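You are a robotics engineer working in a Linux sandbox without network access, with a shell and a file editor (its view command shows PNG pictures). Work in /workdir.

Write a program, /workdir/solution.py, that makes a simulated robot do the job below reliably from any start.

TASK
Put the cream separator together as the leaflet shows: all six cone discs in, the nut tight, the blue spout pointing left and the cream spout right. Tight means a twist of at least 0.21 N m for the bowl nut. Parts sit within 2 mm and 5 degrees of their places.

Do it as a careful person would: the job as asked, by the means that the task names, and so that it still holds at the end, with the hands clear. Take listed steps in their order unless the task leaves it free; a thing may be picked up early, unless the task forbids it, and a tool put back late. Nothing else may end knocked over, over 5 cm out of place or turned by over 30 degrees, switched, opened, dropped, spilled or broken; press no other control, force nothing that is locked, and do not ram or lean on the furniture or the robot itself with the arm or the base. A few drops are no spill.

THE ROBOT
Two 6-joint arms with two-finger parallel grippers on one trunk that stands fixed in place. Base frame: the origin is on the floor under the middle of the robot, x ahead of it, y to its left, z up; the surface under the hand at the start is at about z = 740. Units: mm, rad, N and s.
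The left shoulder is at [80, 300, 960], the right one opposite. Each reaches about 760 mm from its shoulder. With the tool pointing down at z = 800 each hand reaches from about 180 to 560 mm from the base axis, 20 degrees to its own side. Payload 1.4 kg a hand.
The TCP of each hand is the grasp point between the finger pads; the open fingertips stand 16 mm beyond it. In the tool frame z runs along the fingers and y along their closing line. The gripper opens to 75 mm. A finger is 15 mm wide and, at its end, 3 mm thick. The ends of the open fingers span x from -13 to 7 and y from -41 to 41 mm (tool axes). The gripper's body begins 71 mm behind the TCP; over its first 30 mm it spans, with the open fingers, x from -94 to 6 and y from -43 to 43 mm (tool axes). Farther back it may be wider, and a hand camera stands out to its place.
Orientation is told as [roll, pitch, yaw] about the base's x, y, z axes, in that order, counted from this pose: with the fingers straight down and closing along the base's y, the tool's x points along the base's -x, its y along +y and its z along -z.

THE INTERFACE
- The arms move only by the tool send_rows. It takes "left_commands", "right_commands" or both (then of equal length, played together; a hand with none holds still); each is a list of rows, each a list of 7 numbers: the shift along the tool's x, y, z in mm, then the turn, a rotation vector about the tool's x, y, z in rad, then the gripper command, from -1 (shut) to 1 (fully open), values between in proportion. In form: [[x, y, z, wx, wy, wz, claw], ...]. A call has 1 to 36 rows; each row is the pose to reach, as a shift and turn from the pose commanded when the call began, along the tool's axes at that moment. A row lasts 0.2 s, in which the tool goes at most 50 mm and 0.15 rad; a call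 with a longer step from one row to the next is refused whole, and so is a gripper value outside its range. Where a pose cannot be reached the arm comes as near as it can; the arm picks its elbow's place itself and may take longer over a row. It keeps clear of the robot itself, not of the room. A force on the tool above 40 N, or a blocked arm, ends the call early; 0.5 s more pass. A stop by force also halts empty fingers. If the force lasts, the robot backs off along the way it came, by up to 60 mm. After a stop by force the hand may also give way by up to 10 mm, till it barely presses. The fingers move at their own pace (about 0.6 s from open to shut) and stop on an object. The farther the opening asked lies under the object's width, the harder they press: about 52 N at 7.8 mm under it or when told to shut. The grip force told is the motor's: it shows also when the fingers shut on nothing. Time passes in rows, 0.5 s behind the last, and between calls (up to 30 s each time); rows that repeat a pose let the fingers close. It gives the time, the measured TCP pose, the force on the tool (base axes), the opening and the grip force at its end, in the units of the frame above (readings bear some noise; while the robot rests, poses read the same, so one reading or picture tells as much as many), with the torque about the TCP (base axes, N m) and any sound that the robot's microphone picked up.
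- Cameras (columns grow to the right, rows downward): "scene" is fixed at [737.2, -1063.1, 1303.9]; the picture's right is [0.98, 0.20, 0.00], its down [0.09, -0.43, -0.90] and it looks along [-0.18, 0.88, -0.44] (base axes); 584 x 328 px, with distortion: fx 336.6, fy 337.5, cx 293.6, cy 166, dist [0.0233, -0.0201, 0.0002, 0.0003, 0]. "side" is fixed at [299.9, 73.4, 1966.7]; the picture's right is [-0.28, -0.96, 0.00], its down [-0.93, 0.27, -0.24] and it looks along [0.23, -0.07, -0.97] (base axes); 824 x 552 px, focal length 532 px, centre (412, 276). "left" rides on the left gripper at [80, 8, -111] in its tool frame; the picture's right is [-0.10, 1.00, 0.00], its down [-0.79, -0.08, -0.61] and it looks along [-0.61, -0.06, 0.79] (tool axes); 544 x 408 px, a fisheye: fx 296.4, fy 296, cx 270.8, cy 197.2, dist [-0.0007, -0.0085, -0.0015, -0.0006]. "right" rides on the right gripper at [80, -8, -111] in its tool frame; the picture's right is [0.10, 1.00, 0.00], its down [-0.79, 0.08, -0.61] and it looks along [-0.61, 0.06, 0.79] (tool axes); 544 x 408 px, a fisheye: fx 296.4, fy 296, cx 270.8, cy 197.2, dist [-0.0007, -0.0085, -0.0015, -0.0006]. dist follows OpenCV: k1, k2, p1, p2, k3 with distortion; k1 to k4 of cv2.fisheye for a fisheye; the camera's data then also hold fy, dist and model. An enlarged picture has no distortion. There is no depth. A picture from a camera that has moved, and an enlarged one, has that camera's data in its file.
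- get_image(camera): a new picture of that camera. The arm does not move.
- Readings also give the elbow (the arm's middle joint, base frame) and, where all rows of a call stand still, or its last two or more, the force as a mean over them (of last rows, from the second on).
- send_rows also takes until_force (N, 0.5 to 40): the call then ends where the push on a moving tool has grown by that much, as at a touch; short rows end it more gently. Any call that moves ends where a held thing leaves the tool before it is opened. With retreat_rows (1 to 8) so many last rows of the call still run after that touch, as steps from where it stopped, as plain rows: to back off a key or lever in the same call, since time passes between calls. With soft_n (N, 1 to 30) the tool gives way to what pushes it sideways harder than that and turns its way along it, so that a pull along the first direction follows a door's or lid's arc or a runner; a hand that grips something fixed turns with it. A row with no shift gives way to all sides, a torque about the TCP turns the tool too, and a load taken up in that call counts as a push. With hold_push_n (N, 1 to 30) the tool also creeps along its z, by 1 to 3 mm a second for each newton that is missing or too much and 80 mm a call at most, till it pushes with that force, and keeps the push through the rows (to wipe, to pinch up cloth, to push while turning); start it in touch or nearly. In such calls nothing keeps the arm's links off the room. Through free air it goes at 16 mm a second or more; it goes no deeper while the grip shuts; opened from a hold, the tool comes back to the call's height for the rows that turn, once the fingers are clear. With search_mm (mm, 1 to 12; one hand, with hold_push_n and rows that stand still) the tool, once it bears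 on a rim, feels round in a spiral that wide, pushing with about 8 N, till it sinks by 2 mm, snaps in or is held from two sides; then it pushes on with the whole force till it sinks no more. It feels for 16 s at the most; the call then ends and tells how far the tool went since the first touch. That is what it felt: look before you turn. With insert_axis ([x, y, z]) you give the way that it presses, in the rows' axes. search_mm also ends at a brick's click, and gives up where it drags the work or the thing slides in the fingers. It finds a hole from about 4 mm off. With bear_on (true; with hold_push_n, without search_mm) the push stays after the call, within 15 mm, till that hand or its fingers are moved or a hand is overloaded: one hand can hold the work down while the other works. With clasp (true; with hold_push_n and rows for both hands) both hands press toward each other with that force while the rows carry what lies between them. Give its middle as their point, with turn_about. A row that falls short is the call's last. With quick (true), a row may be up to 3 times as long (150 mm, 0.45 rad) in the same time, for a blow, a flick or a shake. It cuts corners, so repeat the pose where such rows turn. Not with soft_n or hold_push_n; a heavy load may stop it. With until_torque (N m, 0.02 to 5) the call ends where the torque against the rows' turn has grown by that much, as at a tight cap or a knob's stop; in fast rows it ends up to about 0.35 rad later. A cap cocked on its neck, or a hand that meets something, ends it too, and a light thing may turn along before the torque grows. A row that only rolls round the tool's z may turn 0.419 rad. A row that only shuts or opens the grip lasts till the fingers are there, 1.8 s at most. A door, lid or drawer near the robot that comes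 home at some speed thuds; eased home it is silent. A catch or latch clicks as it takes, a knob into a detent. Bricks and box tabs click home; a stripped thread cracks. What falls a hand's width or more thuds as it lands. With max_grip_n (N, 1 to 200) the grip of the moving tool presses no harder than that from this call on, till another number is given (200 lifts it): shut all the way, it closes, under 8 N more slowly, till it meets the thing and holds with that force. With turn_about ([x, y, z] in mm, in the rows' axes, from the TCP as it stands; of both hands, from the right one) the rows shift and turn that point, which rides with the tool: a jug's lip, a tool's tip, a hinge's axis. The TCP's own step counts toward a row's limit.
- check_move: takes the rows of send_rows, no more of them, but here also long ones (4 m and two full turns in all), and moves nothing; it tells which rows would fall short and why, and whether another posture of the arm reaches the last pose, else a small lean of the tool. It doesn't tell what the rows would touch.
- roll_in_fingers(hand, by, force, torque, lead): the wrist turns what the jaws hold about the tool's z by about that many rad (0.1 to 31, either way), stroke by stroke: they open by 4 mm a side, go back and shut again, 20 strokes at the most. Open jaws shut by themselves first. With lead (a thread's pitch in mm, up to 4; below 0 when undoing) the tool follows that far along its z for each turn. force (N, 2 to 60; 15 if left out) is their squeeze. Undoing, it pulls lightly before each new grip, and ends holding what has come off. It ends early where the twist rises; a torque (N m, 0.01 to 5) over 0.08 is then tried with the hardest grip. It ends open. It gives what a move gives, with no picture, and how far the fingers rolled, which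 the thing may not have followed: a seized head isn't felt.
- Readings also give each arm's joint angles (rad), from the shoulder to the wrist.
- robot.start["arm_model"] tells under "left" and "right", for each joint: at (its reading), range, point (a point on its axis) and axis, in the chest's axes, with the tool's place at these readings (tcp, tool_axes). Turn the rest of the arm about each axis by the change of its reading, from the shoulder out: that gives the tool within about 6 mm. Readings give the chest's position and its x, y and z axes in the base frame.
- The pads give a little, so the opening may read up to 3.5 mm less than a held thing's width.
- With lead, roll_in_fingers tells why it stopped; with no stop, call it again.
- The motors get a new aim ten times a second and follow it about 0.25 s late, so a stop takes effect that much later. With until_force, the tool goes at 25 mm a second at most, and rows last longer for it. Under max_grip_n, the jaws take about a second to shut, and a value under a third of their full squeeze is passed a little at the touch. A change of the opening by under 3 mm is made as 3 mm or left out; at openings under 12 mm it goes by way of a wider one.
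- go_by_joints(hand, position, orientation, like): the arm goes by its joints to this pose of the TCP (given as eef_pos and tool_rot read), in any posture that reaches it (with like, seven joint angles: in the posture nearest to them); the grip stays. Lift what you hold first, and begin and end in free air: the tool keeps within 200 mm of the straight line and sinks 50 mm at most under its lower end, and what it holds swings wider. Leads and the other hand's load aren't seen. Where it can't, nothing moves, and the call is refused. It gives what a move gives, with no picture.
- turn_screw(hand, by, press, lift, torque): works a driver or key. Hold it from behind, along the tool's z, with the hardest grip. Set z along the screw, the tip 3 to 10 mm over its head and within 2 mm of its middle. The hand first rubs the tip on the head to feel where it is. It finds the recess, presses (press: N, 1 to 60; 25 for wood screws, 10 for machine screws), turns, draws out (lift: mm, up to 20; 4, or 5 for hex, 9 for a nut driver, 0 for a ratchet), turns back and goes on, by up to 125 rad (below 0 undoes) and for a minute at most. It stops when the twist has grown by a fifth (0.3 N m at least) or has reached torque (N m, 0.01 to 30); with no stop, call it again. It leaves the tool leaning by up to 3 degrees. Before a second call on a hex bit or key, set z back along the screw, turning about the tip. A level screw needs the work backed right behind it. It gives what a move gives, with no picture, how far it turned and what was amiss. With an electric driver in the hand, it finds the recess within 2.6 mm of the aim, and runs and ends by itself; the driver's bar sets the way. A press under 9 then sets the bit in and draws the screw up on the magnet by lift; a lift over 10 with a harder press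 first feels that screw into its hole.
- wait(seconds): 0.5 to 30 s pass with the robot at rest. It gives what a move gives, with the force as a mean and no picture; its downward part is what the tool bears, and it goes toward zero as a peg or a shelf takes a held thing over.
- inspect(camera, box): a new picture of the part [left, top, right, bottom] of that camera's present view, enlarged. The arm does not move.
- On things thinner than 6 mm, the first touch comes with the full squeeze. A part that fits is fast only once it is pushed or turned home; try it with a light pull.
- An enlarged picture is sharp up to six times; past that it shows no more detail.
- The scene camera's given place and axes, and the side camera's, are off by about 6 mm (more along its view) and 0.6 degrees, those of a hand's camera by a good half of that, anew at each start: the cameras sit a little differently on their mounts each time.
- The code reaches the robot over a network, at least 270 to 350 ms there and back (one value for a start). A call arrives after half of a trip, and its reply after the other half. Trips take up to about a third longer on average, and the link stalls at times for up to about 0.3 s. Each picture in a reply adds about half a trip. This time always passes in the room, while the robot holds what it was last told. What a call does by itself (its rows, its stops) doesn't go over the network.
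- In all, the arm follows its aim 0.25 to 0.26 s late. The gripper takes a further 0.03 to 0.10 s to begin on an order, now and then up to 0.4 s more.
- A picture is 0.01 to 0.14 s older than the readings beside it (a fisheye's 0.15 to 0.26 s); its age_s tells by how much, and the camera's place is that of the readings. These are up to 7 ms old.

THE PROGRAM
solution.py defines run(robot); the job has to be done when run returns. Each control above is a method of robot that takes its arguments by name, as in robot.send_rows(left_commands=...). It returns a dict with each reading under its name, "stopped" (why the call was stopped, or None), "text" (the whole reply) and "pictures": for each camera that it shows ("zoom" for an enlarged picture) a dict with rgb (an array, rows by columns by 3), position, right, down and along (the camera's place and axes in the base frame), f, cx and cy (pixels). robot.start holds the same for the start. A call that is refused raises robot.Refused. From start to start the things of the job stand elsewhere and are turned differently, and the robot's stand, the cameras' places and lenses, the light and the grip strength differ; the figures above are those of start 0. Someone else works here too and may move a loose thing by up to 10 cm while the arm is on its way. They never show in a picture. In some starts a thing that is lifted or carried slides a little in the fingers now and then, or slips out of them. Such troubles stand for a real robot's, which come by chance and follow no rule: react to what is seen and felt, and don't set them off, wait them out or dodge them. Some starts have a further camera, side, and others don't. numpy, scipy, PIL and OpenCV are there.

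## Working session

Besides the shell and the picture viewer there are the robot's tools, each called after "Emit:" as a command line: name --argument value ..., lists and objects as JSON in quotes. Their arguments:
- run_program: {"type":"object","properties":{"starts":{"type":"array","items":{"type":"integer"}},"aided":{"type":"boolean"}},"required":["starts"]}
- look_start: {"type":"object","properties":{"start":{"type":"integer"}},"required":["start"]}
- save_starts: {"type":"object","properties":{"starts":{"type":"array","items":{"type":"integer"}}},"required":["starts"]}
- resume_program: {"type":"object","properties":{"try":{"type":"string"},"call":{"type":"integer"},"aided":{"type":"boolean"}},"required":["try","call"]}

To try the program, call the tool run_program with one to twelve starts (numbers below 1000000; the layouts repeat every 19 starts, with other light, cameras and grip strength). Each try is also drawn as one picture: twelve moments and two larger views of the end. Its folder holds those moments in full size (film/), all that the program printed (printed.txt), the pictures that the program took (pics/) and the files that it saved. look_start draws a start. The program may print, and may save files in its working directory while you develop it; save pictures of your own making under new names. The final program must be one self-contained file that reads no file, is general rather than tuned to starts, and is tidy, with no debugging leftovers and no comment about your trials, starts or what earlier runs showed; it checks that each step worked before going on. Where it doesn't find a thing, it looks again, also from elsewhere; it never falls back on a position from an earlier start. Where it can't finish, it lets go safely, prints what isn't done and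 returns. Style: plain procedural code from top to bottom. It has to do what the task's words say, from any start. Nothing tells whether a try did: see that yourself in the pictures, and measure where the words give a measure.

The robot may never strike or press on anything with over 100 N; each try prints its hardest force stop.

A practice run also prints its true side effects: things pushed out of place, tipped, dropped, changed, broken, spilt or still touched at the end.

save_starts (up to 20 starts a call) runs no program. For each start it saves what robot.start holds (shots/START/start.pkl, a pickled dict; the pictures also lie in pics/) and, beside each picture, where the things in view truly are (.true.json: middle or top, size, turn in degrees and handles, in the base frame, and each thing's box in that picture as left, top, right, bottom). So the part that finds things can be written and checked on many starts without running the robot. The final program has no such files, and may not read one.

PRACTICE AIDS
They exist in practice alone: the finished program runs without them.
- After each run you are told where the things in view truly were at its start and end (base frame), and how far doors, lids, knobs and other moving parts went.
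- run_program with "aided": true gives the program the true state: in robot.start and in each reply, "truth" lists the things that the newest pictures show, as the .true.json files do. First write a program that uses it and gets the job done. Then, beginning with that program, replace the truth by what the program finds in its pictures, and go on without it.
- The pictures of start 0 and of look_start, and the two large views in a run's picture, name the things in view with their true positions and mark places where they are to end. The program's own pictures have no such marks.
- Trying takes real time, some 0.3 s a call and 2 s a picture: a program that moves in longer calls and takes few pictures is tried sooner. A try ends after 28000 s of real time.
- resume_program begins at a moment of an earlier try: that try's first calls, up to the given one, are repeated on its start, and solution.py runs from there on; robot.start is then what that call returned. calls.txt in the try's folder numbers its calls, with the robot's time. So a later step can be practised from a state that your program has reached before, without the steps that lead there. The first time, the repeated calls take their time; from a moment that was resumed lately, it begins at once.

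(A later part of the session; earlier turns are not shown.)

```bash
cd /workdir && cat src/06_seeing.py src/05_belief.py
```

```text
# ---------------------------------------------------------------- seeing

# A spout's tube against its body, in brightness, redness and blueness, and by how much that varies.
TUBE_COLOUR = {'milk spout': ((0.3, -0.06, 0.06), (0.3, 0.1, 0.12)),
               'cream spout': ((0.48, -0.03, 0.05), (0.2, 0.05, 0.08))}
TUBE_TURNS = wrap(np.arange(180) * 2 * DEG)


def take_picture(hand, box=None):
    """A picture from the hand, taken again if the arm had not yet come to rest."""
    arm = world.arms[hand]
    if arm.moved:
        arm.plays, arm.moved = arm.plays[-1:] + arm.plays[:-1], False
        reset_slot(arm.plays[0], spread_of(1.2, 1, 0.17, 0.17))
    for _ in range(3):
        if box is None:
            picture = world.robot.get_image(camera=hand)['pictures'][hand]
        else:
            picture = world.robot.inspect(camera=hand, box=[int(v) for v in box])['pictures']['zoom']
        if np.linalg.norm((arm.read @ arm.mount)[:3, 3] - arm.bias - picture['position']) < 1:
            break
        note(world.robot.wait(seconds=0.5))
    return dict(picture, hand=hand, stance=stance(), opening=arm.opening)


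def mask_hand(picture, fingers=True):
    """Marks the pixels that the hand's own body, and its fingers, leave free."""
    rows, columns = picture['rgb'].shape[:2]
    free = np.zeros((rows, columns), np.uint8)
    free[2:-2, 2:-2] = 1
    shapes = [np.array([(9, -130, -60), (9, 130, -60), (60, 130, -100), (60, -130, -100)], float)]
    if fingers:
        finger = np.vstack([FINGER_OUTER[::-1], FINGER_INNER, [(-58, 0, -62), (7, 0, -66)]])
        shapes += [(finger + [0, picture['opening'] / 2, 0]) * [1, sign, 1] for sign in (1, -1)]
    for corners in shapes:
        line = np.vstack([np.linspace(a, b, 12) for a, b in zip(corners, np.roll(corners, -1, 0))])
        pixels = project(picture, carry_points(inverse(lens_pose(picture['hand'])), line))
        cv2.fillPoly(free, [np.round(np.clip(pixels, -20000, 20000)).astype(np.int32)], 0)
    if picture.get('model') == 'fisheye':
        y, x = np.mgrid[:rows, :columns]
        free[np.hypot(x - picture['cx'], y - picture['cy']) > 1.04 * picture['f']] = 0
    margin = 2 * int(2.5 + picture['f'] / 200) + 1
    picture['free'] = cv2.erode(free, np.ones((margin, margin), np.uint8)) > 0
    find_edges(picture)
    return picture


def robust_step(slopes, offsets, weights, half, stiffness, strayed):
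    """The change that best explains the edges' offsets, stray ones aside, and the information in them."""
    step = np.zeros(len(stiffness))
    for _ in range(4):
        trust = weights / (1 + ((offsets - slopes @ step) / (half / 5)) ** 2) / 0.35 ** 2
        information = (slopes * trust[:, None]).T @ slopes
        step = np.linalg.solve(information + stiffness, slopes.T @ (trust * offsets) - stiffness @ strayed)
    return step, information


def refine(picture, T, expected, prior, edges_at):
    """Slides a pose onto the nearest edges: the pose, the information in them, and the share of them that fit."""
    stiffness = np.linalg.inv(prior)
    for half in (5, 4, 3, 3):
        pixels, normals, weights, moves = drawn(picture, T, edges_at(T, 3.5))
        if len(pixels) < 12:
            return T, np.zeros((6, 6)), 0.0
        offsets, clear = edge_offsets(picture, pixels, normals, half)
        across, trust = np.einsum('ni,nik->nk', normals, moves), weights * clear * min(1, 40 / weights.sum())
        step, information = robust_step(across, offsets, trust, half, stiffness, difference(T, expected))
        T = nudged(T, step)
    fitting = np.minimum(1, 1.5 * clear) * np.exp(-0.5 * ((offsets - across @ step) / 0.9) ** 2)
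    return T, information, fitting @ weights / (weights.sum() + 3)


def match(picture, expected, prior, edges_at):
    """The pose near the expected one (both in the camera's frame) that fits the picture best."""
    root = np.linalg.cholesky(prior)
    pixels, normals, weights, moves = drawn(picture, expected, edges_at(expected, 7))
    if len(pixels) < 10:
        return expected, np.zeros((6, 6)), 0.0
    results = []
    for change in search(picture, pixels, normals, weights, moves @ root):
        results.append(refine(picture, nudged(expected, root @ change), expected, prior, edges_at))
    return max(results, key=lambda r: r[2] - 0.004 * np.sum(np.linalg.solve(root, difference(r[0], expected)) ** 2))


def seen_pose(picture, name):
    """A part's believed pose in the frame of a picture's camera."""
    return inverse(eye_pose(picture)) @ part_pose(name, picture['stance'])


def blockers_of(name, picture):
    """The solids of other parts that may stand between the camera and this one, in the camera's frame."""
    sight, found = carry_points(seen_pose(picture, name), [0, 0, HEIGHT[world.parts[name].kind] / 2]), []
    for other, part in world.parts.items():
        T = seen_pose(picture, other)
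        along = np.clip(T[:3, 3] @ sight / (sight @ sight), 0, 1)
        size = RADIUS[world.parts[name].kind] + RADIUS[part.kind] + HEIGHT[part.kind] + 75 * (other in POINTING)
        if other != name and np.linalg.norm(T[:3, 3] - along * sight) < size + 20:
            found += solids(part.kind, T)
    return found


def pixels_of(picture, points):
    """Whole pixels of points in the camera's frame; those outside the view land on its masked border."""
    pixels = project(picture, points) * (points[..., 2:] > 5) + 0.5
    return np.clip(pixels, 0, np.array(picture['free'].shape[::-1]) - 1).astype(np.int32)


def colours_at(picture, points):
    """Brightness, redness and blueness, as logarithms, at points in the camera's frame, and which of them are free."""
    x, y = pixels_of(picture, points).T
    red, green, blue = 2 * np.log(picture['soft'][y, x]).T
    return np.c_[green, red - green, blue - green], picture['free'][y, x]


def main_colour(picture, points):
    colours, free = colours_at(picture, points)
    return np.median(colours[free], 0) if free.sum() >= 10 else np.full(3, np.nan)


def colour_of(picture, name):
    """The colour of a part's body; not a number if it is hidden."""
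    T, section = seen_pose(picture, name), SECTION[kind_of(name)]
    points = np.vstack([circle(r, z, 16) for r, z, _ in (section + np.roll(section, -1, 0)) / 2])
    points = 0.996 * carry_points(T, points)
    return main_colour(picture, points[unblocked(points, [(kind_of(name), T)] + blockers_of(name, picture))])


def tube_votes(picture, name):
    """For each turn of a spout about its axis, how a picture speaks for its tube lying there: for it where a band of
    the spout's colour stands out, against it where another colour shows, and neither way where it would be hidden."""
    T = seen_pose(picture, name)
    tubes = T @ pose(axes=spin(2, TUBE_TURNS)) @ TUBE
    lines = carry_points(tubes, np.linspace([0, 0, 10], [0, 0, 68], 12))
    points, across = lines.reshape(-1, 3), np.cross(tubes[:, None, :3, 2], lines).reshape(-1, 3)
    across *= 11 / np.linalg.norm(across, axis=1, keepdims=True)
    (middle, free), *sides = [colours_at(picture, points + k * across) for k in (0, 1, -1)]
    shown = free & unblocked(2 * points, [(name, T)]) & unblocked(points, blockers_of(name, picture))
    lighter, tolerance = TUBE_COLOUR[name]
    unlike = np.sum(((middle - colour_of(picture, name) - lighter) / tolerance) ** 2, 1)
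    band = np.min([1 - np.exp(-np.sum(((side - middle) / tolerance) ** 2, 1)) for side, _ in sides], 0)
    votes = np.nan_to_num(shown * (np.exp(-unlike / 4) * band - 0.5 * np.clip(unlike / 4 - 1, 0, 1)))
    return votes.reshape(len(TUBE_TURNS), -1).mean(1) * min(1, 500 / np.linalg.norm(T[:3, 3])) ** 2


def turn_spout(name, votes):
    """Turns the belief about a spout to where the votes have its tube."""
    best = np.argmax(gaussian_filter1d(votes, 1, mode='wrap') + 0.2 * gaussian_filter1d(votes, 8, mode='wrap'))
    world.parts[name].T = world.parts[name].T @ pose(axes=spin(2, TUBE_TURNS[best]))
    loosen(name, spread_of(0, 0, 0, 4))


def tells_turn(T):
    """Whether the tube of a spout, at T in the camera's frame, is seen from far enough above to tell its turn."""
    tube = T @ TUBE
    across = np.cross(tube[:3, 2], tube[:3, 3])
    return abs(T[:3, 1] @ across) > 0.35 * np.linalg.norm(across)


def observe_solid(picture, name, shape, need):
    """The share of a solid's outline that shows near its believed place; if that is enough, learns from it."""
    hand, then, blockers = picture['hand'], picture['stance'], blockers_of(name, picture)
    expected, shared, prior = linearise(lambda: seen_pose(picture, name),
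                                        slots_of(name, then) | slots_of(hand, then) | {world.arms[hand].lens})

    def edges_at(T, pixels):
        return part_edges(kind_of(name), shape, T, pixels * np.linalg.norm(T[:3, 3]) / picture['f'], blockers)

    size = np.median(np.r_[np.hypot(*edges_at(expected, 7)[0][:, :2].T), RADIUS[shape]])
    depth = np.r_[expected[:3, 3], 0, 0, 0] * max(0.007, 0.25 / size)
    prior = prior + np.diag(np.square([0.1] * 3 + [0.25 * DEG] * 3)) + np.outer(depth, depth)
    T, information, fit = match(picture, expected, prior, edges_at)
    if fit >= need:
        learn(shared, prior, difference(T, expected), information)
    return fit


def observe(picture, name, need=0.5):
    """Looks for a part's body, and then, by its colour first, for a spout's tube; gives the body's fit.
    The tube is sought far from its believed place only if it plainly isn't there."""
    if 'free' not in picture:
        mask_hand(picture)
    fit = observe_solid(picture, name, kind_of(name), need)
    if fit >= need and name in POINTING and tells_turn(seen_pose(picture, name)):
        votes = tube_votes(picture, name)
        votes *= (votes[0] < -0.2) | (np.abs(TUBE_TURNS) < 11 * DEG)
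        stands_out = votes.max() > 0.4
        if stands_out and votes[0] < 0.5 * votes.max():
            turn_spout(name, votes)
        if (stands_out or world.parts[name].on) and observe_solid(picture, name, 'tube', 0.48) >= 0.48:
            world.tube_seen.add(name)
    return fit


def observe_fingers(picture):
    """Finds the fingers in a picture, which tells how the camera sits on the hand."""
    hand, picture = picture['hand'], mask_hand(dict(picture), fingers=False)
    expected, shared, prior = linearise(lambda: inverse(lens_pose(hand)), [world.arms[hand].lens])
    prior = prior + np.diag(np.square([0.15] * 3 + [0.1 * DEG] * 3))
    edges = finger_edges(picture['opening'])
    T, information, fit = match(picture, expected, prior, lambda *_: edges)
    if fit >= 0.45:
        learn(shared, prior, difference(T, expected), information)


def offset_in(picture, names):
    """How far off the first one's axis the last of these parts sits, by one fit of them all, level at their seats."""
    places = np.outer(np.arange(len(names)) > 0, (part_pose(names[-1]) - part_pose(names[0]))[:2, 3])
    rests = [pose([0, 0, 0 if name == 'base' else WAY_DOWN[name].seat], spin(2, yaw_of(part_pose(name))))
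             for name in names]
    frame, blockers = seen_pose(picture, names[0]) @ inverse(rests[0]), [blockers_of(name, picture) for name in names]
    stiffness = np.diag(np.array([5] * 3 + [DEG] * 3 + [3] * places[1:].size) ** -2)
    for half in (5, 4, 3, 3):
        rows = []
        for k, name in enumerate(names):
            T = frame @ shifted(rests[k], [*places[k], 0])
            pixels, normals, weights, moves = drawn(picture, T, part_edges(name, name, T, 2, blockers[k]))
            if len(pixels):
                offsets, clear = edge_offsets(picture, pixels, normals, half)
                shift, swing = np.split(np.einsum('ni,nik->nk', normals, moves), 2, 1)
                own = np.kron(np.eye(len(names))[k, 1:], shift @ frame[:3, :2])
                swing = swing + np.cross(T[:3, 3] - frame[:3, 3], shift)
                rows.append(np.c_[offsets, 0.4 * weights * clear, shift, swing, own])
        rows = np.vstack(rows)
        step = robust_step(rows[:, 2:], *rows.T[:2], half, stiffness, np.r_[np.zeros(6), places[1:].ravel()])[0]
        frame, places[1:] = nudged(frame, step[:6]), places[1:] + step[6:].reshape(-1, 2)
    return places[-1]


def zoom_box(hand, names, margin=12):
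    """The square of the hand camera's view that holds these parts; None if they need the whole view."""
    picture = world.robot.start['pictures'][hand]
    back = inverse(tool_pose(hand) @ lens_pose(hand))
    pixels = [project(picture, carry_points(T, circle(r, z, 12)))
              for name in names for shape, T in solids(kind_of(name), back @ part_pose(name))
              for r, z, weight in SECTION[shape] if weight and (shape != 'base' or z > 100)]
    pixels = np.clip(np.vstack(pixels), 0, [544, 300])
    low, high = pixels.min(0), pixels.max(0)
    half = max((high - low).max() / 2 + margin, 55)
    middle = np.clip((low + high) / 2, half, [544 - half, 408 - half])
    return np.r_[middle - half, middle + half] if half < 175 else None


# ---------------------------------------------------------------- what is believed
# One Kalman filter holds all that is uncertain, six numbers to a slot: each arm's joint offsets, the seat of its
# shoulder and of its camera, its play at the last few pictures, and the pose of each part.

SLOTS, PLAY_SLOTS = 38, 8
SHOULDER_DROOP = -0.9 * DEG
DEAD_BAND = np.array([0.15, 0.38, 0.29, 0.28, 0.22, 0.21]) * DEG
world = SimpleNamespace()


def new_slot():
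    world.used += 1
    return world.used - 1


def reset_slot(slot, spread, axes=np.eye(6)):
    span = slice(6 * slot, 6 * slot + 6)
    world.mean[slot] = 0
    world.cov[span] = world.cov[:, span] = 0
    world.cov[span, span] = axes @ np.diag(np.square(spread)) @ axes.T
    return slot


def spread_of(across, up, lean, yaw=0.0):
    return [across, across, up, lean * DEG, lean * DEG, yaw * DEG]


def reset_lead(arm):
    """Each joint's aim lies ahead of it by its sag, and by its friction the way it moves."""
    arm.lead, arm.doubt = np.c_[np.zeros(6), DEAD_BAND], np.tile(np.diag([0.3 * DEG, 0.06 * DEG]) ** 2, (6, 1, 1))


def start_belief(robot):
    world.robot, world.used, world.parts, world.arms, world.tube_seen, world.fixtures = robot, 0, {}, {}, set(), []
    world.mean, world.cov = np.zeros((SLOTS, 6)), np.zeros((6 * SLOTS, 6 * SLOTS))
    world.aside = dict.fromkeys(ORDER, np.zeros(2))
    world.slots = {name: new_slot() for name in ['base', *ORDER]}
    for hand in SIDE:
        world.arms[hand] = SimpleNamespace(
            offsets=reset_slot(new_slot(), np.array([0.7, 0.8, 0.8, 2.4, 1.6, 2.5]) * DEG),
            seat=reset_slot(new_slot(), spread_of(1.2, 1.2, 0.45)), lens=new_slot(),
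            plays=[new_slot() for _ in range(PLAY_SLOTS)], moved=True, grip=1.0)
        reset_lead(world.arms[hand])
    note(robot.start)
    for hand, arm in world.arms.items():
        arm.aim, arm.mount = arm.read, inverse(arm.read) @ camera_pose(robot.start['pictures'][hand])
        arm.home, arm.home_joints = arm.read[:3, 3], arm.joints
        arm.bias = arm.read[:3, :3] @ (CAMERA_ON_HAND * [1, SIDE[hand], 1] - arm.mount[:3, 3])
        arm.mount[:3, 3] = CAMERA_ON_HAND * [1, SIDE[hand], 1]
        reset_slot(arm.lens, [2, 2, 4.5, 0.3 * DEG, 0.3 * DEG, 0.3 * DEG], np.kron(np.eye(2), arm.mount[:3, :3]))
        world.mean[arm.seat] = np.r_[-arm.bias, 0, SHOULDER_DROOP, 0]


def note(reply):
    """Keeps the readings of a reply."""
    for hand, arm in world.arms.items():
        axes = Rotation.from_euler('xyz', reply[hand + '_tool_rot']).as_matrix() @ DOWN
        arm.read = pose(reply[hand + '_eef_pos'], axes)
        arm.joints = backward(shifted(arm.read, -shoulder(hand)))[0]
        arm.opening, arm.posture = reply[hand + '_grip_width'], reply[hand + '_joint angles']
    return reply


def stance():
    return {hand: (arm.joints, arm.plays[0]) for hand, arm in world.arms.items()}


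def seat_pose(hand):
    """The shoulder's pose, such that the TCP read true at the start, where the arm was zeroed."""
    arm = world.arms[hand]
    seat = nudged(pose(arm.home), world.mean[arm.seat])
    return seat @ pose(-forward(arm.home_joints + world.mean[arm.offsets])[:3, 3])


def tool_pose(hand, then=None):
    """Where the tool truly is (or was, in an earlier stance)."""
    arm, (joints, play) = world.arms[hand], (then or stance())[hand]
    return nudged(seat_pose(hand) @ forward(joints + world.mean[arm.offsets]), world.mean[play])


def joints_for(hand, T):
    """What the joints read when the tool is truly at T, and how far the arm could still stretch."""
    arm = world.arms[hand]
    joints, slack = backward(inverse(seat_pose(hand)) @ nudged(T, -world.mean[arm.plays[0]]), least=2.2)
    return joints - world.mean[arm.offsets], slack


def lens_pose(hand):
    arm = world.arms[hand]
    return nudged(arm.mount, world.mean[arm.lens])


def eye_pose(picture):
    return tool_pose(picture['hand'], picture['stance']) @ lens_pose(picture['hand'])


def believe(name, on, T, spread):
    """From now on the part is at T on the bench (None), in a hand or on the base."""
    axes = np.kron(np.eye(2), T[:3, :3] if on in SIDE else np.eye(3))
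    slot = reset_slot(world.slots[name], spread, axes)
    world.parts[name] = SimpleNamespace(kind=kind_of(name), on=on, T=T, slot=slot)


def widen(slot, root):
    span = slice(6 * slot, 6 * slot + 6)
    world.cov[span, span] += root @ root.T


def loosen(name, spread):
    """Allows for a part having shifted that much since it was last seen."""
    widen(world.parts[name].slot, np.kron(np.eye(2), world.parts[name].T[:3, :3]) * spread)


def slacken(name, shift, degrees):
    """Allows for a held part having slid that far in the fingers, and swung that far about them."""
    swing = np.vstack([np.cross(local_pose(name)[:3, 3], np.eye(3)), np.eye(3)]) * degrees * DEG
    widen(world.parts[name].slot, np.hstack([swing, shift * np.eye(6, 3)]))


def local_pose(name):
    part = world.parts[name]
    return nudged(part.T, world.mean[part.slot])


def part_pose(name, then=None):
    on = world.parts[name].on
    return (np.eye(4) if on is None else tool_pose(on, then) if on in SIDE else part_pose(on, then)) @ local_pose(name)


def slots_of(name, then):
    if name is None:
        return set()
    if name in SIDE:
        return {world.arms[name].offsets, world.arms[name].seat, then[name][1]}
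    return {world.parts[name].slot} | slots_of(world.parts[name].on, then)


def linearise(predict, slots):
    """A predicted pose, its covariance with the whole state, and its own."""
    T, slope = predict(), np.zeros((6, 6 * SLOTS))
    for slot in slots:
        for k in range(6):
            world.mean[slot, k] += 1e-5
            slope[:, 6 * slot + k] = difference(predict(), T) / 1e-5
            world.mean[slot, k] -= 1e-5
    shared = world.cov @ slope.T
    return T, shared, slope @ shared


def learn(shared, prior, change, information):
    """Takes in that a predicted pose is better off by `change`, known with that information."""
    gain = np.linalg.solve(prior, shared.T).T
    world.mean += (gain @ change).reshape(-1, 6)
    world.cov -= gain @ (prior - np.linalg.inv(np.linalg.inv(prior) + information)) @ gain.T


def pin(name, height):
    """Takes in that a part stands level at this height."""
    T, shared, prior = linearise(lambda: local_pose(name), [world.parts[name].slot])
    information = np.diag([0, 0, 0.25 ** -2, (0.25 * DEG) ** -2, (0.25 * DEG) ** -2, 0])
    error = difference(pose([*T[:2, 3], height], spin(2, yaw_of(T))), T)
    learn(shared, prior, np.linalg.solve(information + np.linalg.inv(prior), information @ error), information)
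```

```bash
cd /workdir && cat dev/nx.py; echo ------; cat dev/full.py; echo -----; cat dev/mk.sh; grep -n "WAY_DOWN" -A22 src/10_planning.py | head -70
```

```text
import glob
def tr(n):
    for k,T,t in true_things(DBG.truth):
        if k==n: return T[:3,3]
    return np.full(3,np.nan)
def run(robot):
    at=np.array(robot.start['right_eef_pos']); best=None
    for f in glob.glob('/workdir/runs/052_start*/world_*.pkl'):
        w=pickle.load(open(f,'rb')); e=sum(np.abs(w['arms'][h].read[:3,3]-robot.start[h+'_eef_pos']).sum() for h in SIDE)
        if best is None or e<best[0]: best=(e,f)
    restore(robot,best[1]); say('RESTORED',best); DBG.save=False
    name='chamber'; step=make_ready(name); hand=step.hand; take(hand,name,step.grip)
    turns=np.arange(96)*3.75*DEG
    costs=base_effort(hand,name,pose(axes=spin(2,turns))@inverse(local_pose(name)),obstacles(),spare=3); yaw0=turns[costs.argmin()]
    carry(hand,name,over_base(hand,name,yaw0,WAY_DOWN[name].arrival)); line_up(hand,name,yaw0,WAY_DOWN[name].arrival,1.2)
    down=WAY_DOWN[name]; dice=np.random.default_rng(1)
    grid=[(x,y) for x in (-2,-1,0,1) for y in (-1.5,-0.5,0.5,1.5)]*2; dice.shuffle(grid)
    for k,aside in enumerate(grid):
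        yaw=yaw0+dice.uniform(-7,7)*DEG
        poise(hand,name,yaw,np.array(aside)); P=(inverse(part_pose('base'))@part_pose(name))[:3,3]; O=opening_for(name)
        sink(hand,np.clip(foot_of(name)-down.seat+0.5,5,15)); S=(inverse(part_pose('base'))@part_pose(name))[:3,3]
        if foot_of(name)>down.seat+1.5: sink(hand,2.5)
        slacken(name,0.5,0.7); loosen('cream spout',spread_of(0.4,0,0)); look_from_both(hand,name)
        E=(inverse(part_pose('base'))@part_pose(name))[:3,3]; t=tr('chamber')-tr('cream spout')
        say('RES %5.1f %5.1f h %4.1f | %5.1f %5.1f h %4.1f | %5.1f %5.1f h %4.1f | true %5.1f %5.1f h %4.1f | yaw %5.1f %s'%(*(P[:2]-O),P[2]-down.seat,*(S[:2]-O),S[2]-down.seat,*(E[:2]-opening_for(name)),E[2]-down.seat,*t[:2],t[2]-36,yaw_of(part_pose(name))/DEG,'IN' if E[2]<down.seat+2.5 else ''))
        sink(hand,-8)
------
# ---- tracing of the whole job
DBG.save=True
def _pl(r,name):
    if r is not None:
        G=upright(part_pose(name))@r.grip; say('PLAN',name,r.hand,'tilt %.0f head %.0f cost %.1f'%(np.arccos(-G[2,2])/DEG,np.arctan2(G[1,2],G[0,2])/DEG,r.cost),'spot',None if r.spot is None else short(r.spot),'slack %.0f'%joints_for(r.hand,G)[1])
    else: say('PLAN',name,'NONE')
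watched('plan',_pl)
watched('set_grip',lambda r,h,o,f=200: o==0 and tell(h,'gripped'))
watched('lower',lambda r,h,n,y,z: tell(h,'lowered %s to %.0f is %.1f off %s lean %.1f'%(r,z,foot_of(n),part_pose(n)[:2,3]-on_axis(foot_of(n))[:2,3],lean_of(part_pose(n))/DEG)))
_follow=follow
def follow(hand,path,forces=None,opening=None,free=False,**o):
    r=_follow(hand,path,forces,opening,free,**o)
    if forces is not None: tell(hand,('stroke' if o else 'wiggled')+' %s'%r)
    return r
def _si(r,h,n,T):
    say('SITS',n,'%.2f'%miss(n),*((local_pose(n)[:3,3],'lean %.1f yaw %.1f'%(lean_of(local_pose(n))/DEG,yaw_of(local_pose(n))/DEG)) if n in world.parts else ()))
    if DBG.truth: say('TRUTH',' | '.join('%s %s z%.0f t%s%s'%(k,T[:2,3],T[2,3],t['tilt'],' y%s'%t['yaw'] if 'spout' in k or k=='nut' else '') for k,T,t in true_things(DBG.truth) if np.linalg.norm(T[:2,3]-part_pose('base')[:2,3])<25 and (k==kind_of(n) or k in('hood','nut','necked disc') or ORDER.index(n)>10>1 and k not in('disc','ring'))),'axis',on_axis(WAY_DOWN[n].seat)[:3,3])
    if ORDER.index(n)>10: say('STACK',*[local_pose(o)[:2,3] for o in ORDER[10:] if o in world.parts and world.parts[o].on=='base'])
watched('check_seat',_si)
def _held(tag,n):
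    T=inverse(part_pose('base'))@part_pose(n); say(tag,n,T[:3,3],'axis',T[:2,2]/DEG,*(['yaw %.1f'%(yaw_of(T)/DEG)] if n in POINTING else []))
watched('line_up',lambda r,h,n,*a:_held('lined',n))
_let_go=let_go
def let_go(h,n): _held('LETGO',n); _let_go(h,n)
watched('plan_drawing',lambda r,n,d:say('DRAW',n,short(r),*(() if r is None else ('tilt %.0f'%(np.arccos(-r.grip[2,2])/DEG),'from',part_pose(n)[:3,3]))))
def _ti(r):
    if DBG.truth: say('TRUTH',[t for t in DBG.truth if 'nut' in t['name']])
watched('tighten',_ti)
watched('ring_shows',lambda r,h:say('RING',r))
watched('dip',lambda r,h,T:_held('dip',held_by(h)))
watched('poise',lambda r,h,n,*a:(_held('poised',n),say('opening',opening_for(n))))
watched('sink',lambda r,h,d:_held('sunk %.0f'%d,held_by(h)))
watched('turn_spout',lambda r,n,v:DBG.quiet or say('TURNED',n,v.argmax()*2,'%.2f %.2f'%(v.max(),v[0])))
def _ro(r,h,g,o):
    poses=np.array([T for a,b in zip([tool_pose(h)]+r,r) for T in between(a,b,15,0.1)]); n=held_by(h); balls=np.vstack(hand_balls(h,o)+((part_balls(kind_of(n),local_pose(n)),) if n else ()))
    g=gap(poses,balls,obstacles()); m=reach_margin(h,poses).min()
    if g.min()<10 or m<0: say('route',h[0],[tuple(T[:3,3].round().astype(int).tolist()) for T in r],'gap %.0f (ends %.0f %.0f) reach %.1f'%(g.min(),g[0],g[-1],m))
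watched('route',_ro)
for n in ('take','set_on','set_down','tighten','find_again','draw_near','make_ready','put_aside','cup_near'): traced(n)
traced('first_look',quiet=True,after=lambda r:say('missing',[n for n in ORDER if n not in world.parts]))
traced('find_missing',quiet=True)
traced('install',before=lambda n:(checkpoint(n+' clock %.0f'%DBG.clock)))
_run=run
def run(robot):
    t0=time.strftime('%H:%M'); _run(Counted(robot)); say('END clock',DBG.clock); print('calls',DBG.calls,'clock',DBG.clock,'wall',t0,time.strftime('%H:%M'))
_pin=pin
def pin(n,h):
    a=local_pose(n); _pin(n,h)
    if world.parts[n].on=='base' and ORDER.index(n)>9: say('PIN',n,a[:3,3]-[0,0,h],a[:2,2]/DEG,'>',local_pose(n)[:2,3])
traced('find_tube',after=lambda r,n:say('TUBE',world.tube_seen))
_run2=run
def run(robot):
    _run2(robot)
    import resource; say('PEAK',resource.getrusage(0).ru_maxrss//1024)
    say('FINAL',*['%s %s'%(o,local_pose(o)[:2,3]) for o in ORDER[10:] if o in world.parts and world.parts[o].on=='base'])
watched('gauge',lambda r,h,ns:say('gauge',*[x[0] for x in h],ns[-1],None if r is None else np.round(r,2).tolist()))
traced('centre')
_anchor=anchor
def anchor(h):
    a=world.arms[h]; before=a.read; _anchor(h); d=difference(a.read,before); say('ANCHOR',h,'moved',d[:3],d[3:]/DEG,'adrift',a.adrift)
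-----
#!/bin/bash
cd /workdir
cat src/[0-9]*.py dev/dbg.py "$@" > solution.py
33:WAY_DOWN = {
34-    'ring': way_down(140, [124], 108),
35-    **{name: way_down(178, [162, 120 + 4 * n], 114 + 4 * n) for n, name in enumerate(DISCS)},
36-    'necked disc': way_down(178, [162, 144], 137.5),
37-    'hood': way_down(144, [129, 115], 112),
38-    'nut': way_down(194, [186], 188),
39-    'milk spout': way_down(109.5, [], 100),
40-    'cream spout': way_down(145.5, [], 136.15),
41-    'chamber': way_down(181.5, [], 172.2),
42-    'float': way_down(201, [], 198.2, 240),
43-    'can': way_down(231.5, [], 220.2, 244),
44-}
45-ON_SPINDLE = ['ring', 'disc', 'necked disc', 'hood', 'nut']
46:NUT_DOWN = WAY_DOWN['hood'].seat + HEIGHT['hood']
47-
48-
49-def on_axis(height, yaw=0.0):
50-    return part_pose('base') @ pose([0, 0, height], spin(2, yaw))
51-
52-
53-def seated(name):
54:    return on_axis(NUT_DOWN if name == 'nut' else WAY_DOWN[name].seat, POINTING.get(name, 0.0))
55-
56-
57-def upright(T):
58-    return pose(T[:3, 3], spin(2, yaw_of(T)))
59-
60-
61-def grip_pose(kind, tilt, side=0, flat=False):
62-    """The tool's pose in the frame of a part, which may lie flat on a surface that fingers and camera can't pass."""
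63-    way = GRIP[kind]
64-    low = max(way.low, 0.3, 6.5 + 93.3 * np.sin(tilt) - 121 * np.cos(tilt)) if flat else way.low
65-    axes = spin(0, -side * way.lean) @ tool_axes(tilt, 0)
66-    ahead = max(0, (way.top - low) * np.tan(tilt) - 7) / 3
67-    return pose([ahead, side * way.wall, low] - axes @ FINGER_CORNER, axes)
68-
69-
70-def grips_of(kind, flat):
71-    """All grips on a part: a row for each tilt and side, a column for each turn round it."""
72-    sides = (1, -1) if GRIP[kind].wall else (0,)
73-    first = [grip_pose(kind, tilt, side, flat) for tilt in GRIP[kind].tilts for side in sides]
74-    return pose(axes=spin(2, TURNS)) @ np.array(first)[:, None]
75-
76-
--
108:    kind, down, yaw = kind_of(name), WAY_DOWN[name], POINTING.get(name, 0.0)
109-    T, above = on_axis([down.seat, *down.gates][-1], yaw), on_axis(down.arrival, yaw)
110-    costs = []
111-    for slant in {0.0, GRIP[kind].slant / 2, GRIP[kind].slant}:
112-        tools, highest = slanted(kind, T, grips, slant), slanted(kind, above, grips, slant + 4 * DEG)
113-        costs.append(effort(hand, kind, tools, highest, T, things, spare) + 0.1 * slant / DEG)
114-    return np.min(costs, 0)
115-
116-
117-def tube_effort(name, grips):
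118-    """Rules out each hand's grips on a spout that come too near its tube."""
119-    if name not in POINTING:
120-        return np.zeros((2, *grips.shape[:2]))
121-    room = [gap(grips, np.vstack(hand_balls(hand, GRIP[name].opening)), [('tube', TUBE)], walls=False) for hand in SIDE]
122-    return np.where(np.array(room) > 8, 0, np.inf)
123-
124-
125-def free_spots(name, things):
126-    """Places on the bench where a part can be set down, and what it costs for each way that it may point there."""
127-    kind = kind_of(name)
128-    balls, found = part_balls(kind, np.eye(4)), []
129-    for spot in GRID[::4, ::4].reshape(-1, 2):
130-        if cv2.pointPolygonTest(world.bench, tuple(spot), True) > 0.8 * RADIUS[kind]:
```

```bash
cd /workdir && cat dev/res.py | head -60; python dev/res.py 050; python dev/res.py 052; grep -h "SITS\|STACK\|FINAL\|gauge" runs/052_start170/trace.txt | tail -30
```

```text
import sys,glob,re,os
for d in sorted(glob.glob('/workdir/runs/%s_*'%sys.argv[1])):
    L=open(d+'/trace.txt').read().split('\n'); P=open(d+'/printed.txt').read().strip().split('\n')
    takes={}
    for l in L:
        m=re.search(r'> (take|draw_near|put_aside|find_again|set_down) (?:left |right )?([a-z]+(?: \d)?)',l)
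        if m: takes.setdefault(m[2],[]).append(m[1][0] if m[1]!='find_again' else 'F')
    odd=' '.join('%s:%s'%(k,''.join(v)) for k,v in takes.items() if len(v)>1)
    st=[l for l in L if 'STACK' in l]
    print(os.path.basename(d)[9:],'L%d'%(int(d.split('start')[-1])%19),'|',odd,'| strokes',sum('stroke' in l for l in L),'stops',sum('STOPPED' in l and 'torque' not in l for l in L),'|',' / '.join(p[:70] for p in P[-4:] if p),'|',re.sub(r'\s+',' ',st[-1].split('STACK')[1]) if st else '')
143 L10 | nut:tFt chamber:dt float:tst milk:tFt cream:tst | strokes 21 stops 2 | The nut has left the fingers. / The milk spout has left the fingers. / The separator is put together. / calls 871 clock 2266.5 wall 11:25 11:53 |  [1.5 0.7] [ 0.4 -1.2] [0.2 0.3] [ 1.2 -2.6] [-0.5 0.5]
153 L1 | ring:tst disc 5:tst disc 6:tst chamber:tst milk:tt cream:tt float:tt | strokes 22 stops 4 | The separator is put together. / calls 852 clock 2156.6 wall 11:25 11:51 |  [0.7 1.3] [-0.5 -0.2] [-0.1 -0. ] [1.5 0.1] [-0.2 -0.1]
165 L13 | nut:tst float:tt | strokes 21 stops 0 | The separator is put together. / calls 1205 clock 2413.6 wall 11:24 11:56 |  [ 0.1 -0.2] [-2.2 -0.4] [-1.3 0.5] [-0.9 -2. ] [-0.9 0.4]
168 L16 | milk:tst | strokes 21 stops 0 | The separator is put together. / calls 685 clock 1732.7 wall 11:24 11:45 |  [1.1 0.5] [ 1.4 -0.6] [0.3 0.4] [3. 0.9] [-0.5 0.1]
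169 L17 | milk:tt cream:tt | strokes 21 stops 0 | The separator is put together. / calls 675 clock 1690.5 wall 11:24 11:44 |  [-0.3 2. ] [-0.3 1.7] [0.1 0.9] [0.6 1.8] [-0.1 0.9]
170 L18 | hood:ttFt milk:tst | strokes 21 stops 0 | The separator is put together. / calls 657 clock 1717.8 wall 11:24 11:45 |  [0.4 0.9] [1.6 0.1] [0. 0.5] [1.9 1.4] [-0.1 0.8]
[41]   SITS ring 0.00 [  0.   0. 108.] lean 0.0 yaw -86.2
[75]   SITS disc 1 0.00 [ -0.9  -0.3 114.1] lean 0.3 yaw -41.4
[103]   SITS disc 2 0.00 [ -0.5  -0.4 118.2] lean 0.2 yaw -52.4
[127]   SITS disc 3 0.00 [ -0.4  -0.7 122. ] lean 0.1 yaw -22.6
[156]   SITS disc 4 0.00 [ -0.1  -0.3 125.9] lean 0.1 yaw -14.9
[184]   SITS disc 5 0.00 [ -0.3   0.  130.1] lean 0.2 yaw -56.2
[211]   SITS disc 6 0.00 [ -0.3  -0.3 134. ] lean 0.2 yaw -0.1
[235]   SITS necked disc 0.00 [ -0.7  -0.5 137.8] lean 0.1 yaw -22.7
[285]   SITS hood 0.00 [ -0.5  -1.1 112.4] lean 0.1 yaw -11.5
[309]   SITS nut 0.00 [ -0.3  -0.2 188.8] lean 0.2 yaw 48.7
[503]   SITS milk spout 0.16 [ -0.2  -0.4 100.4] lean 0.1 yaw 89.2
[533]   SITS cream spout 0.30 [  0.4   0.4 136.3] lean 0.1 yaw -88.5
[533]   STACK [0.5 0.5] [0.4 0.4]
[583]   SITS chamber 0.00 [  1.4  -0.2 172.5] lean 0.1 yaw 22.7
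[583]   STACK [0.4 0.9] [ 1.7 -0.2] [ 1.4 -0.2]
[610]   gauge r float [-0.56, 0.41]
[610]   SITS float 0.35 [  1.9   1.2 198.2] lean 0.1 yaw 48.8
[610]   STACK [0.3 0.9] [1.6 0.2] [1.5 0.3] [1.9 1.2]
[643]       gauge l chamber [1.4, 0.5]
[645]       gauge l chamber [1.32, 0.36]
[647]       gauge l chamber [1.3, 0.41]
[649]       gauge l chamber [0.26, 0.26]
[657]   gauge l r chamber [0.47, 0.07]
[657]   SITS can 0.33 [ -0.1   0.8 220.3] lean 0.1 yaw 44.9
[657]   STACK [0.4 0.9] [1.6 0.1] [0.  0.5] [1.9 1.4] [-0.1  0.8]
[657] FINAL milk spout [0.4 0.9] cream spout [1.6 0.1] chamber [0.  0.5] float [1.9 1.4] can [-0.1  0.8]Traceback (most recent call last):
  File "/workdir/dev/res.py", line 3, in <module>
    L=open(d+'/trace.txt').read().split('\n'); P=open(d+'/printed.txt').read().strip().split('\n')
      ~~~~^^^^^^^^^^^^^^^^
FileNotFoundError: [Errno 2] No such file or directory: '/workdir/runs/050_start152/trace.txt'
```

```bash
cd /workdir && grep -h "RES" runs/053_start168/trace.txt runs/054_start170/trace.txt | sort -k3,3n | cut -c1-140; sed -n 1,60p src/02_shapes.py
```

```text
[663] RES  -2.7  -0.3 h  8.6 |  -0.3   0.8 h  4.0 |  -0.0   0.1 h  3.9 | true   0.3   0.0 h  3.0 | yaw  18.0 
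[594] RES  -2.3   1.4 h  9.4 |   0.5   2.4 h  5.3 |   2.0   3.3 h  5.8 | true   1.3   2.0 h  4.0 | yaw -26.2 
[855] RES  -2.2  -0.7 h  7.9 |  -0.2   0.4 h  4.1 |   0.1   0.3 h  3.1 | true  -0.1   0.1 h  2.0 | yaw -25.4 
[912] RES  -2.2  -1.3 h 10.2 |  -0.2   0.2 h  0.8 |   0.2   0.2 h  1.0 | true  -0.1   0.1 h  0.0 | yaw -24.2 IN
[1058] RES  -2.1   2.2 h  6.3 |   0.4   3.1 h  6.1 |   1.3   3.5 h  6.6 | true   0.6   3.1 h  5.0 | yaw -31.1 
[895] RES  -2.1  -1.8 h 10.3 |   4.2   0.3 h  5.2 |   5.0   0.6 h  5.4 | true   3.9   0.1 h  3.0 | yaw  17.2 
[948] RES  -2.1   1.2 h  9.3 |   1.9   2.6 h  5.5 |   2.4   3.6 h  5.6 | true   1.3   3.0 h  3.0 | yaw  11.8 
[636] RES  -1.9  -1.0 h  9.3 |   0.4   0.3 h  3.7 |   0.7   0.7 h  4.0 | true   0.3   0.0 h  3.0 | yaw -23.3 
[710] RES  -1.9  -1.6 h  8.8 |  -0.3  -0.2 h  4.1 |  -0.3  -0.1 h  4.2 | true   0.3  -1.0 h  3.0 | yaw  10.1 
[580] RES  -1.8  -0.6 h  9.6 |  -0.3   0.4 h  3.3 |   0.5   0.6 h  0.7 | true   0.3   0.0 h  0.0 | yaw -29.2 IN
[608] RES  -1.8   1.6 h 10.4 |   2.1   3.5 h  5.5 |   3.3   4.5 h  5.8 | true   3.3   3.0 h  2.0 | yaw  15.3 
[773] RES  -1.7  -0.3 h  9.5 |  -0.3   0.4 h  3.7 |   0.3   0.5 h  3.8 | true  -0.1   0.1 h  3.0 | yaw -22.3 
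[1026] RES  -1.6   1.6 h  9.6 |   2.0   3.7 h  5.3 |   3.7   4.9 h  5.6 | true   3.3   4.0 h  2.0 | yaw  10.3 
[595] RES  -1.6  -0.8 h  9.2 |   0.6   0.4 h  4.6 |  -0.0   0.4 h  4.6 | true   0.3   0.0 h  3.0 | yaw  11.9 
[784] RES  -1.6  -0.0 h  9.2 |  -0.1   0.7 h  3.5 |  -0.1  -0.0 h  3.8 | true   0.3   0.0 h  3.0 | yaw  18.8 
[843] RES  -1.6  -1.2 h  8.0 |   0.1  -0.3 h  3.8 |  -0.3  -0.1 h  4.0 | true  -0.7   0.0 h  3.0 | yaw  15.1 
[660] RES  -1.5  -0.7 h  6.5 |  -0.9   0.1 h  2.7 |  -0.6  -0.2 h  1.1 | true  -1.7   0.0 h  0.0 | yaw -29.2 IN
[965] RES  -1.5   0.7 h  6.3 |  -0.0   1.0 h  4.5 |  -0.1   0.2 h  1.1 | true  -0.1   1.1 h  0.0 | yaw -29.5 IN
[681] RES  -1.4   0.9 h  8.1 |   3.0   2.3 h  5.1 |   4.6   3.3 h  5.7 | true   4.3   3.0 h  3.0 | yaw  15.6 
[969] RES  -1.4   0.1 h  7.8 |   0.4   0.4 h  3.9 |   0.0   0.1 h  3.8 | true   0.3   0.0 h  3.0 | yaw  19.9 
[698] RES  -1.3  -0.0 h  8.0 |   0.3   0.5 h  3.7 |  -0.1  -0.1 h  4.2 | true   0.3   0.0 h  3.0 | yaw  11.7 
[741] RES  -1.3  -1.0 h 12.0 |   0.3   0.4 h  4.2 |  -0.3   0.1 h  4.3 | true   0.3   0.0 h  3.0 | yaw  15.2 
[648] RES  -1.0   1.9 h  8.0 |   1.0   2.4 h  6.2 |   3.3   3.8 h  5.8 | true   2.3   3.0 h  3.0 | yaw -25.6 
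[1015] RES  -0.9   0.6 h  8.4 |   0.3   0.4 h  3.7 |  -0.0  -0.1 h  4.0 | true   0.3   0.0 h  3.0 | yaw  18.5 
[681] RES  -0.9  -1.6 h 11.1 |   2.5   0.1 h  5.6 |   3.5  -0.8 h  5.9 | true   2.3  -1.0 h  3.0 | yaw -31.0 
[569] RES  -0.8   1.5 h  9.8 |   2.0   2.3 h  5.3 |   3.2   3.3 h  5.5 | true   2.3   2.0 h  3.0 | yaw -22.5 
[584] RES  -0.8   1.0 h  9.3 |   1.7   1.2 h  3.3 |   0.6   0.6 h  4.0 | true   0.3   0.0 h  2.0 | yaw  18.2 
[854] RES  -0.8  -0.3 h  7.3 |   0.2   0.1 h  4.3 |  -0.0   0.2 h  4.0 | true  -0.7   0.0 h  3.0 | yaw  14.2 
[742] RES  -0.6  -1.6 h  9.0 |   3.9   0.2 h  6.0 |   5.1   0.4 h  6.1 | true   3.9   0.1 h  4.0 | yaw -32.0 
[877] RES  -0.6  -0.7 h  9.5 |   0.4  -0.3 h  3.3 |  -0.0  -0.5 h  0.5 | true  -0.1   0.1 h  0.0 | yaw -26.8 IN
[1039] RES  -0.5  -0.1 h  9.1 |   3.1   1.0 h  5.6 |   4.4   2.3 h  5.6 | true   3.6   1.1 h  3.0 | yaw -22.4 
[986] RES  -0.5   0.5 h 11.6 |   1.2   0.9 h  3.6 |   0.8   0.4 h  3.7 | true  -0.1   0.1 h  2.0 | yaw -22.0 
[912] RES  -0.4  -0.5 h  8.0 |   0.0   0.0 h  3.5 |  -0.2   0.1 h  3.7 | true  -0.7   0.0 h  3.0 | yaw  20.0 
[640] RES  -0.3   1.9 h 10.1 |   3.1   3.1 h  5.3 |   6.3   4.4 h  5.8 | true   6.3   4.0 h  3.0 | yaw  21.4 
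[559] RES  -0.2   0.9 h  8.2 |   3.8   1.9 h  5.0 |   4.6   2.9 h  5.4 | true   4.3   3.0 h  2.0 | yaw  11.2 
[723] RES  -0.2  -0.2 h 11.3 |  -0.3  -0.2 h  1.0 |   0.6   0.3 h  1.2 | true  -0.1  -0.9 h  0.0 | yaw -26.1 IN
[1018] RES  -0.1   1.6 h  8.0 |   0.1   1.2 h  3.7 |   0.7   0.3 h  3.1 | true   0.6   0.1 h  2.0 | yaw -26.5 
[795] RES  -0.1   0.4 h  8.2 |   1.6   0.8 h  5.4 |   1.9   0.7 h  5.4 | true   1.9   0.1 h  4.0 | yaw -24.6 
[830] RES  -0.1   0.5 h 10.3 |   0.8   1.1 h  3.9 |   0.7   0.3 h  3.6 | true  -0.1   0.1 h  3.0 | yaw -32.9 
[929] RES  -0.1  -0.6 h  8.9 |   4.0   1.0 h  5.8 |   5.6   1.0 h  5.9 | true   3.9   0.1 h  3.0 | yaw -20.9 
[519] RESTORED (np.float64(0.7000000000001592), '/workdir/runs/052_start168/world_519.pkl')
[533] RESTORED (np.float64(0.7999999999997272), '/workdir/runs/052_start170/world_533.pkl')
[758] RES   0.0  -0.9 h  9.7 |   3.1   0.6 h  5.2 |   4.0   2.0 h  5.5 | true   3.3   2.0 h  3.0 | yaw   9.7 
[544] RES   0.2   0.2 h 10.3 |   0.5   0.3 h  0.5 |   0.9   0.5 h  0.4 | true   1.3   0.0 h  0.0 | yaw -30.3 IN
[628] RES   0.2   1.7 h 10.8 |   3.5   3.0 h  5.3 |   5.1   4.3 h  5.6 | true   4.3   3.0 h  3.0 | yaw -19.6 
[796] RES   0.2  -0.2 h  8.9 |   2.8   0.3 h  5.3 |   3.5   1.7 h  5.5 | true   2.3   2.0 h  4.0 | yaw  16.5 
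[1002] RES   0.3   2.0 h  9.5 |   3.3   3.0 h  5.6 |   4.7   3.9 h  5.8 | true   4.3   3.0 h  3.0 | yaw  15.2 
[893] RES   0.3  -1.4 h 11.8 |   5.8  -0.0 h  5.7 |   7.4   0.8 h  5.8 | true   6.9   0.1 h  3.0 | yaw -32.6 
[822] RES   0.4   0.2 h  8.8 |  -0.0   0.3 h  3.5 |  -0.1  -0.0 h  3.5 | true  -0.7   0.0 h  3.0 | yaw   8.4 
[874] RES   0.5  -0.8 h  9.1 |   0.7  -0.1 h  3.0 |  -0.1   0.1 h  3.6 | true  -0.7   0.0 h  3.0 | yaw   8.7 
[986] RES   0.7  -0.0 h  9.4 |   0.5   0.4 h  4.2 |  -0.0   0.0 h  4.4 | true  -0.7   0.0 h  4.0 | yaw  14.6 
[1048] RES   0.8   2.0 h 10.5 |   4.7   4.0 h  5.1 |   6.6   4.4 h  5.9 | true   6.3   4.0 h  3.0 | yaw  19.5 
[619] RES   0.9  -0.6 h  8.5 |   0.6   0.2 h  3.6 |   0.0  -0.2 h  0.4 | true  -0.4   0.0 h  0.0 | yaw  21.9 IN
[729] RES   0.9   0.1 h  9.5 |   7.7   1.7 h  5.8 |   8.8   3.1 h  5.9 | true   9.3   3.0 h  3.0 | yaw  21.6 
[753] RES   0.9   1.8 h 11.8 |   2.2   1.6 h  5.4 |   2.6   1.1 h  5.3 | true   1.9   0.1 h  4.0 | yaw -24.9 
[769] RES   0.9   1.4 h  9.0 |   1.4   1.6 h  4.7 |   1.1   1.8 h  5.4 | true   0.3   2.0 h  4.0 | yaw  17.5 
[1066] RES   1.1   1.8 h  8.0 |   3.8   3.0 h  6.2 |   4.8   3.0 h  6.0 | true   4.6   3.1 h  4.0 | yaw -21.3 
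[555] RES   1.1  -1.3 h 11.0 |   4.2  -0.3 h  6.0 |   6.0  -0.0 h  6.0 | true   5.3  -1.0 h  4.0 | yaw -29.6 
[998] RES   1.1  -0.2 h  8.9 |   0.9  -0.0 h  0.5 |   0.2  -0.1 h  0.6 | true   0.6   0.1 h  0.0 | yaw -26.0 IN
[570] RES   1.2  -1.9 h  9.4 |   6.1  -0.1 h  5.9 |   7.5  -0.4 h  6.1 | true   6.3  -1.0 h  3.0 | yaw  11.9 
[816] RES   1.2  -1.8 h 10.5 |   4.9  -0.5 h  6.2 |   6.8   0.0 h  6.5 | true   5.9  -0.9 h  4.0 | yaw -20.6 
[928] RES   1.2   0.7 h  8.7 |   3.7   1.8 h  5.3 |   3.9   1.9 h  5.8 | true   3.3   2.0 h  4.0 | yaw  16.7 
[807] RES   1.4  -2.0 h 12.0 |   7.6  -0.6 h  5.9 |   8.7  -0.2 h  6.0 | true   7.3   0.0 h  3.0 | yaw  20.7 
[703] RES   1.5   0.2 h 10.3 |   4.7   1.1 h  5.6 |   4.6   2.6 h  5.9 | true   3.3   1.0 h  4.0 | yaw -20.0 
[947] RES   1.6   0.9 h  8.4 |   4.6   2.6 h  5.9 |   6.0   2.8 h  5.8 | true   4.9   2.1 h  3.0 | yaw -24.8 
[617] RES   1.8  -1.4 h  9.2 |   3.0  -0.9 h  5.9 |   5.2  -0.3 h  6.2 | true   5.3  -1.0 h  4.0 | yaw -19.8 
# ---------------------------------------------------------------- shapes of the parts
# Every part is a turned shape: (radius, height, edge weight) round its section, anticlockwise.

SECTION = {
    'base': [(0, 0, 0), (72, 0, .6), (71.8, 7.6, .6), (50, 16, 0), (43, 35, 0), (42, 94, 0), (61.4, 94, 1),
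             (61.5, 106, 1), (58.5, 106, .7), (58.5, 100, 0), (37, 100, 0), (37, 108, 1), (31, 108, .5),
             (31, 110.5, .7), (16, 128, .7), (8.85, 128, .5), (8.85, 186, .5), (7.35, 189, 1), (0, 189, 0)],
    'ring': [(31.6, 0, 1), (36, 0, 1), (36, 4, 1), (31.6, 4, 1)],
    'disc': [(28, 0, 0), (30, 0, 1), (30, 1.45, 1), (16, 18.1, 1), (9.5, 18.1, 1), (9.5, 16.5, 0), (15, 16.5, 0)],
    'necked disc': [(28, 0, 0), (30, 0, 1), (30, 1.45, 1), (16, 18.1, 1), (12.5, 18.1, .5), (12.5, 36.2, 1),
                    (9.5, 36.2, 1), (9.5, 16.5, 0), (15, 16.5, 0)],
    'hood': [(32, 0, 0), (35, 0, 1), (35, 30, 1), (16.5, 52, 1), (16.5, 67, 1), (9.45, 67, 1), (9.45, 50, 0),
             (32, 28, 0)],
    'nut': [(9.3, 0, 0), (15.1, 0, 1), (15.1, 12, 1), (9.3, 12, 1)],
    'milk spout': [(48, 0, 0), (57, 0, .5), (57, 6, 0), (61.5, 6, 1), (61.5, 42, 1), (58.4, 42.2, 1), (58.4, 9, 0),
                   (50.3, 8.6, .3), (33, 60, 1), (30.7, 60.1, 1)],
    'cream spout': [(49, 0, 0), (57, 0, .5), (57, 6, 0), (61.5, 6, 1), (61.45, 42, 1), (58.4, 42.2, 1), (58.4, 9.5, 0),
                    (51, 9.5, .3), (21.1, 42.3, 1), (18.5, 42, 1)],
    'chamber': [(0, 0, 0), (56.6, 0, .5), (56.6, 6, 0), (61.5, 6, 1), (61.45, 9, 1), (36.05, 26, 1), (35.95, 56, 1),
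                (33, 56.1, 1), (33, 26, .5), (0, 26, 0)],
    'float': [(0, 0.7, 0), (29, 0.7, 1), (29, 8.5, 1), (5.9, 12, .5), (5.9, 24.3, 1), (0, 24.3, 0)],
    'can': [(0, 0, 0), (31, 0, .3), (31, 8, 0), (38, 8, .01), (66.2, 24.5, .3), (81.7, 42, 1), (87, 84, .01),
            (88.6, 86, 1), (84.5, 86, 1), (78.5, 43.5, .3), (30, 9, 0), (0, 9, 0)],
    'tube': [(0, 0, 0), (7, 0, .01), (7, 68, .01), (5.6, 71.9, .01), (2.2, 74.4, .01), (0, 74.4, 0)],
    'board': [(0, 0, 0), (56, 0, 0), (56, 8, 0), (0, 8, 0)],
    'peg': [(0, 0, 0), (12, 0, 0), (12, 41, 0), (0, 41, 0)],
    'bar': [(0, 0, 0), (4.5, 0, 0), (4.5, 36, 0), (0, 36, 0)],
    'crank': [(0, 0, 0), (20, 0, 0), (20, 92, 0), (0, 92, 0)],
    'handle': [(0, 0, 0), (11, 0, 0), (11, 135, 0), (0, 135, 0)],
}
SECTION = {kind: np.array(rows, float) for kind, rows in SECTION.items()}
TUBE = pose((61.5, 0, 22), spin(1, np.pi / 2 + 0.134))
RADIUS = {kind: rows[:, 0].max() for kind, rows in SECTION.items()}
HEIGHT = {kind: rows[:, 1].max() for kind, rows in SECTION.items()}
DISCS = [f'disc {n}' for n in range(1, 7)]
STACK = ['milk spout', 'cream spout', 'chamber']
ORDER = ['ring', *DISCS, 'necked disc', 'hood', 'nut', *STACK, 'float', 'can']
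POINTING = {'milk spout': np.pi / 2, 'cream spout': -np.pi / 2}

# A finger's outline as the hand's camera sees it, in tool axes, y counted outward from its pad.
FINGER_INNER = np.array([(6.7, 0, 14.6), (-4.6, 0, 14.9), (-19.5, 0, -2.8), (-32.2, 0, -24)])
FINGER_OUTER = np.array([(6.4, 2.7, 15), (6.4, 7.55, -11.9), (6.6, 16, -32.6), (6.5, 23, -48.9), (10.1, 22.7, -58.9)])


def kind_of(name):
    return 'disc' if name in DISCS else name


def solids(kind, T):
    """The turned shapes that make up a part, each with its pose."""
    return [(kind, T), ('tube', T @ TUBE)] if kind in POINTING else [(kind, T)]


def hidden(points, eye, section):
    """Which points a turned shape hides from the eye (all in the shape's frame)."""
    sight = eye - points
    r0, z0 = section[:, 0:1], section[:, 1:2]
    r1, z1 = np.roll(r0, -1), np.roll(z0, -1)
    z1 = np.where(np.abs(z1 - z0) < 0.02, z0 + 0.02, z1)
    slope = (r1 - r0) / (z1 - z0)
```

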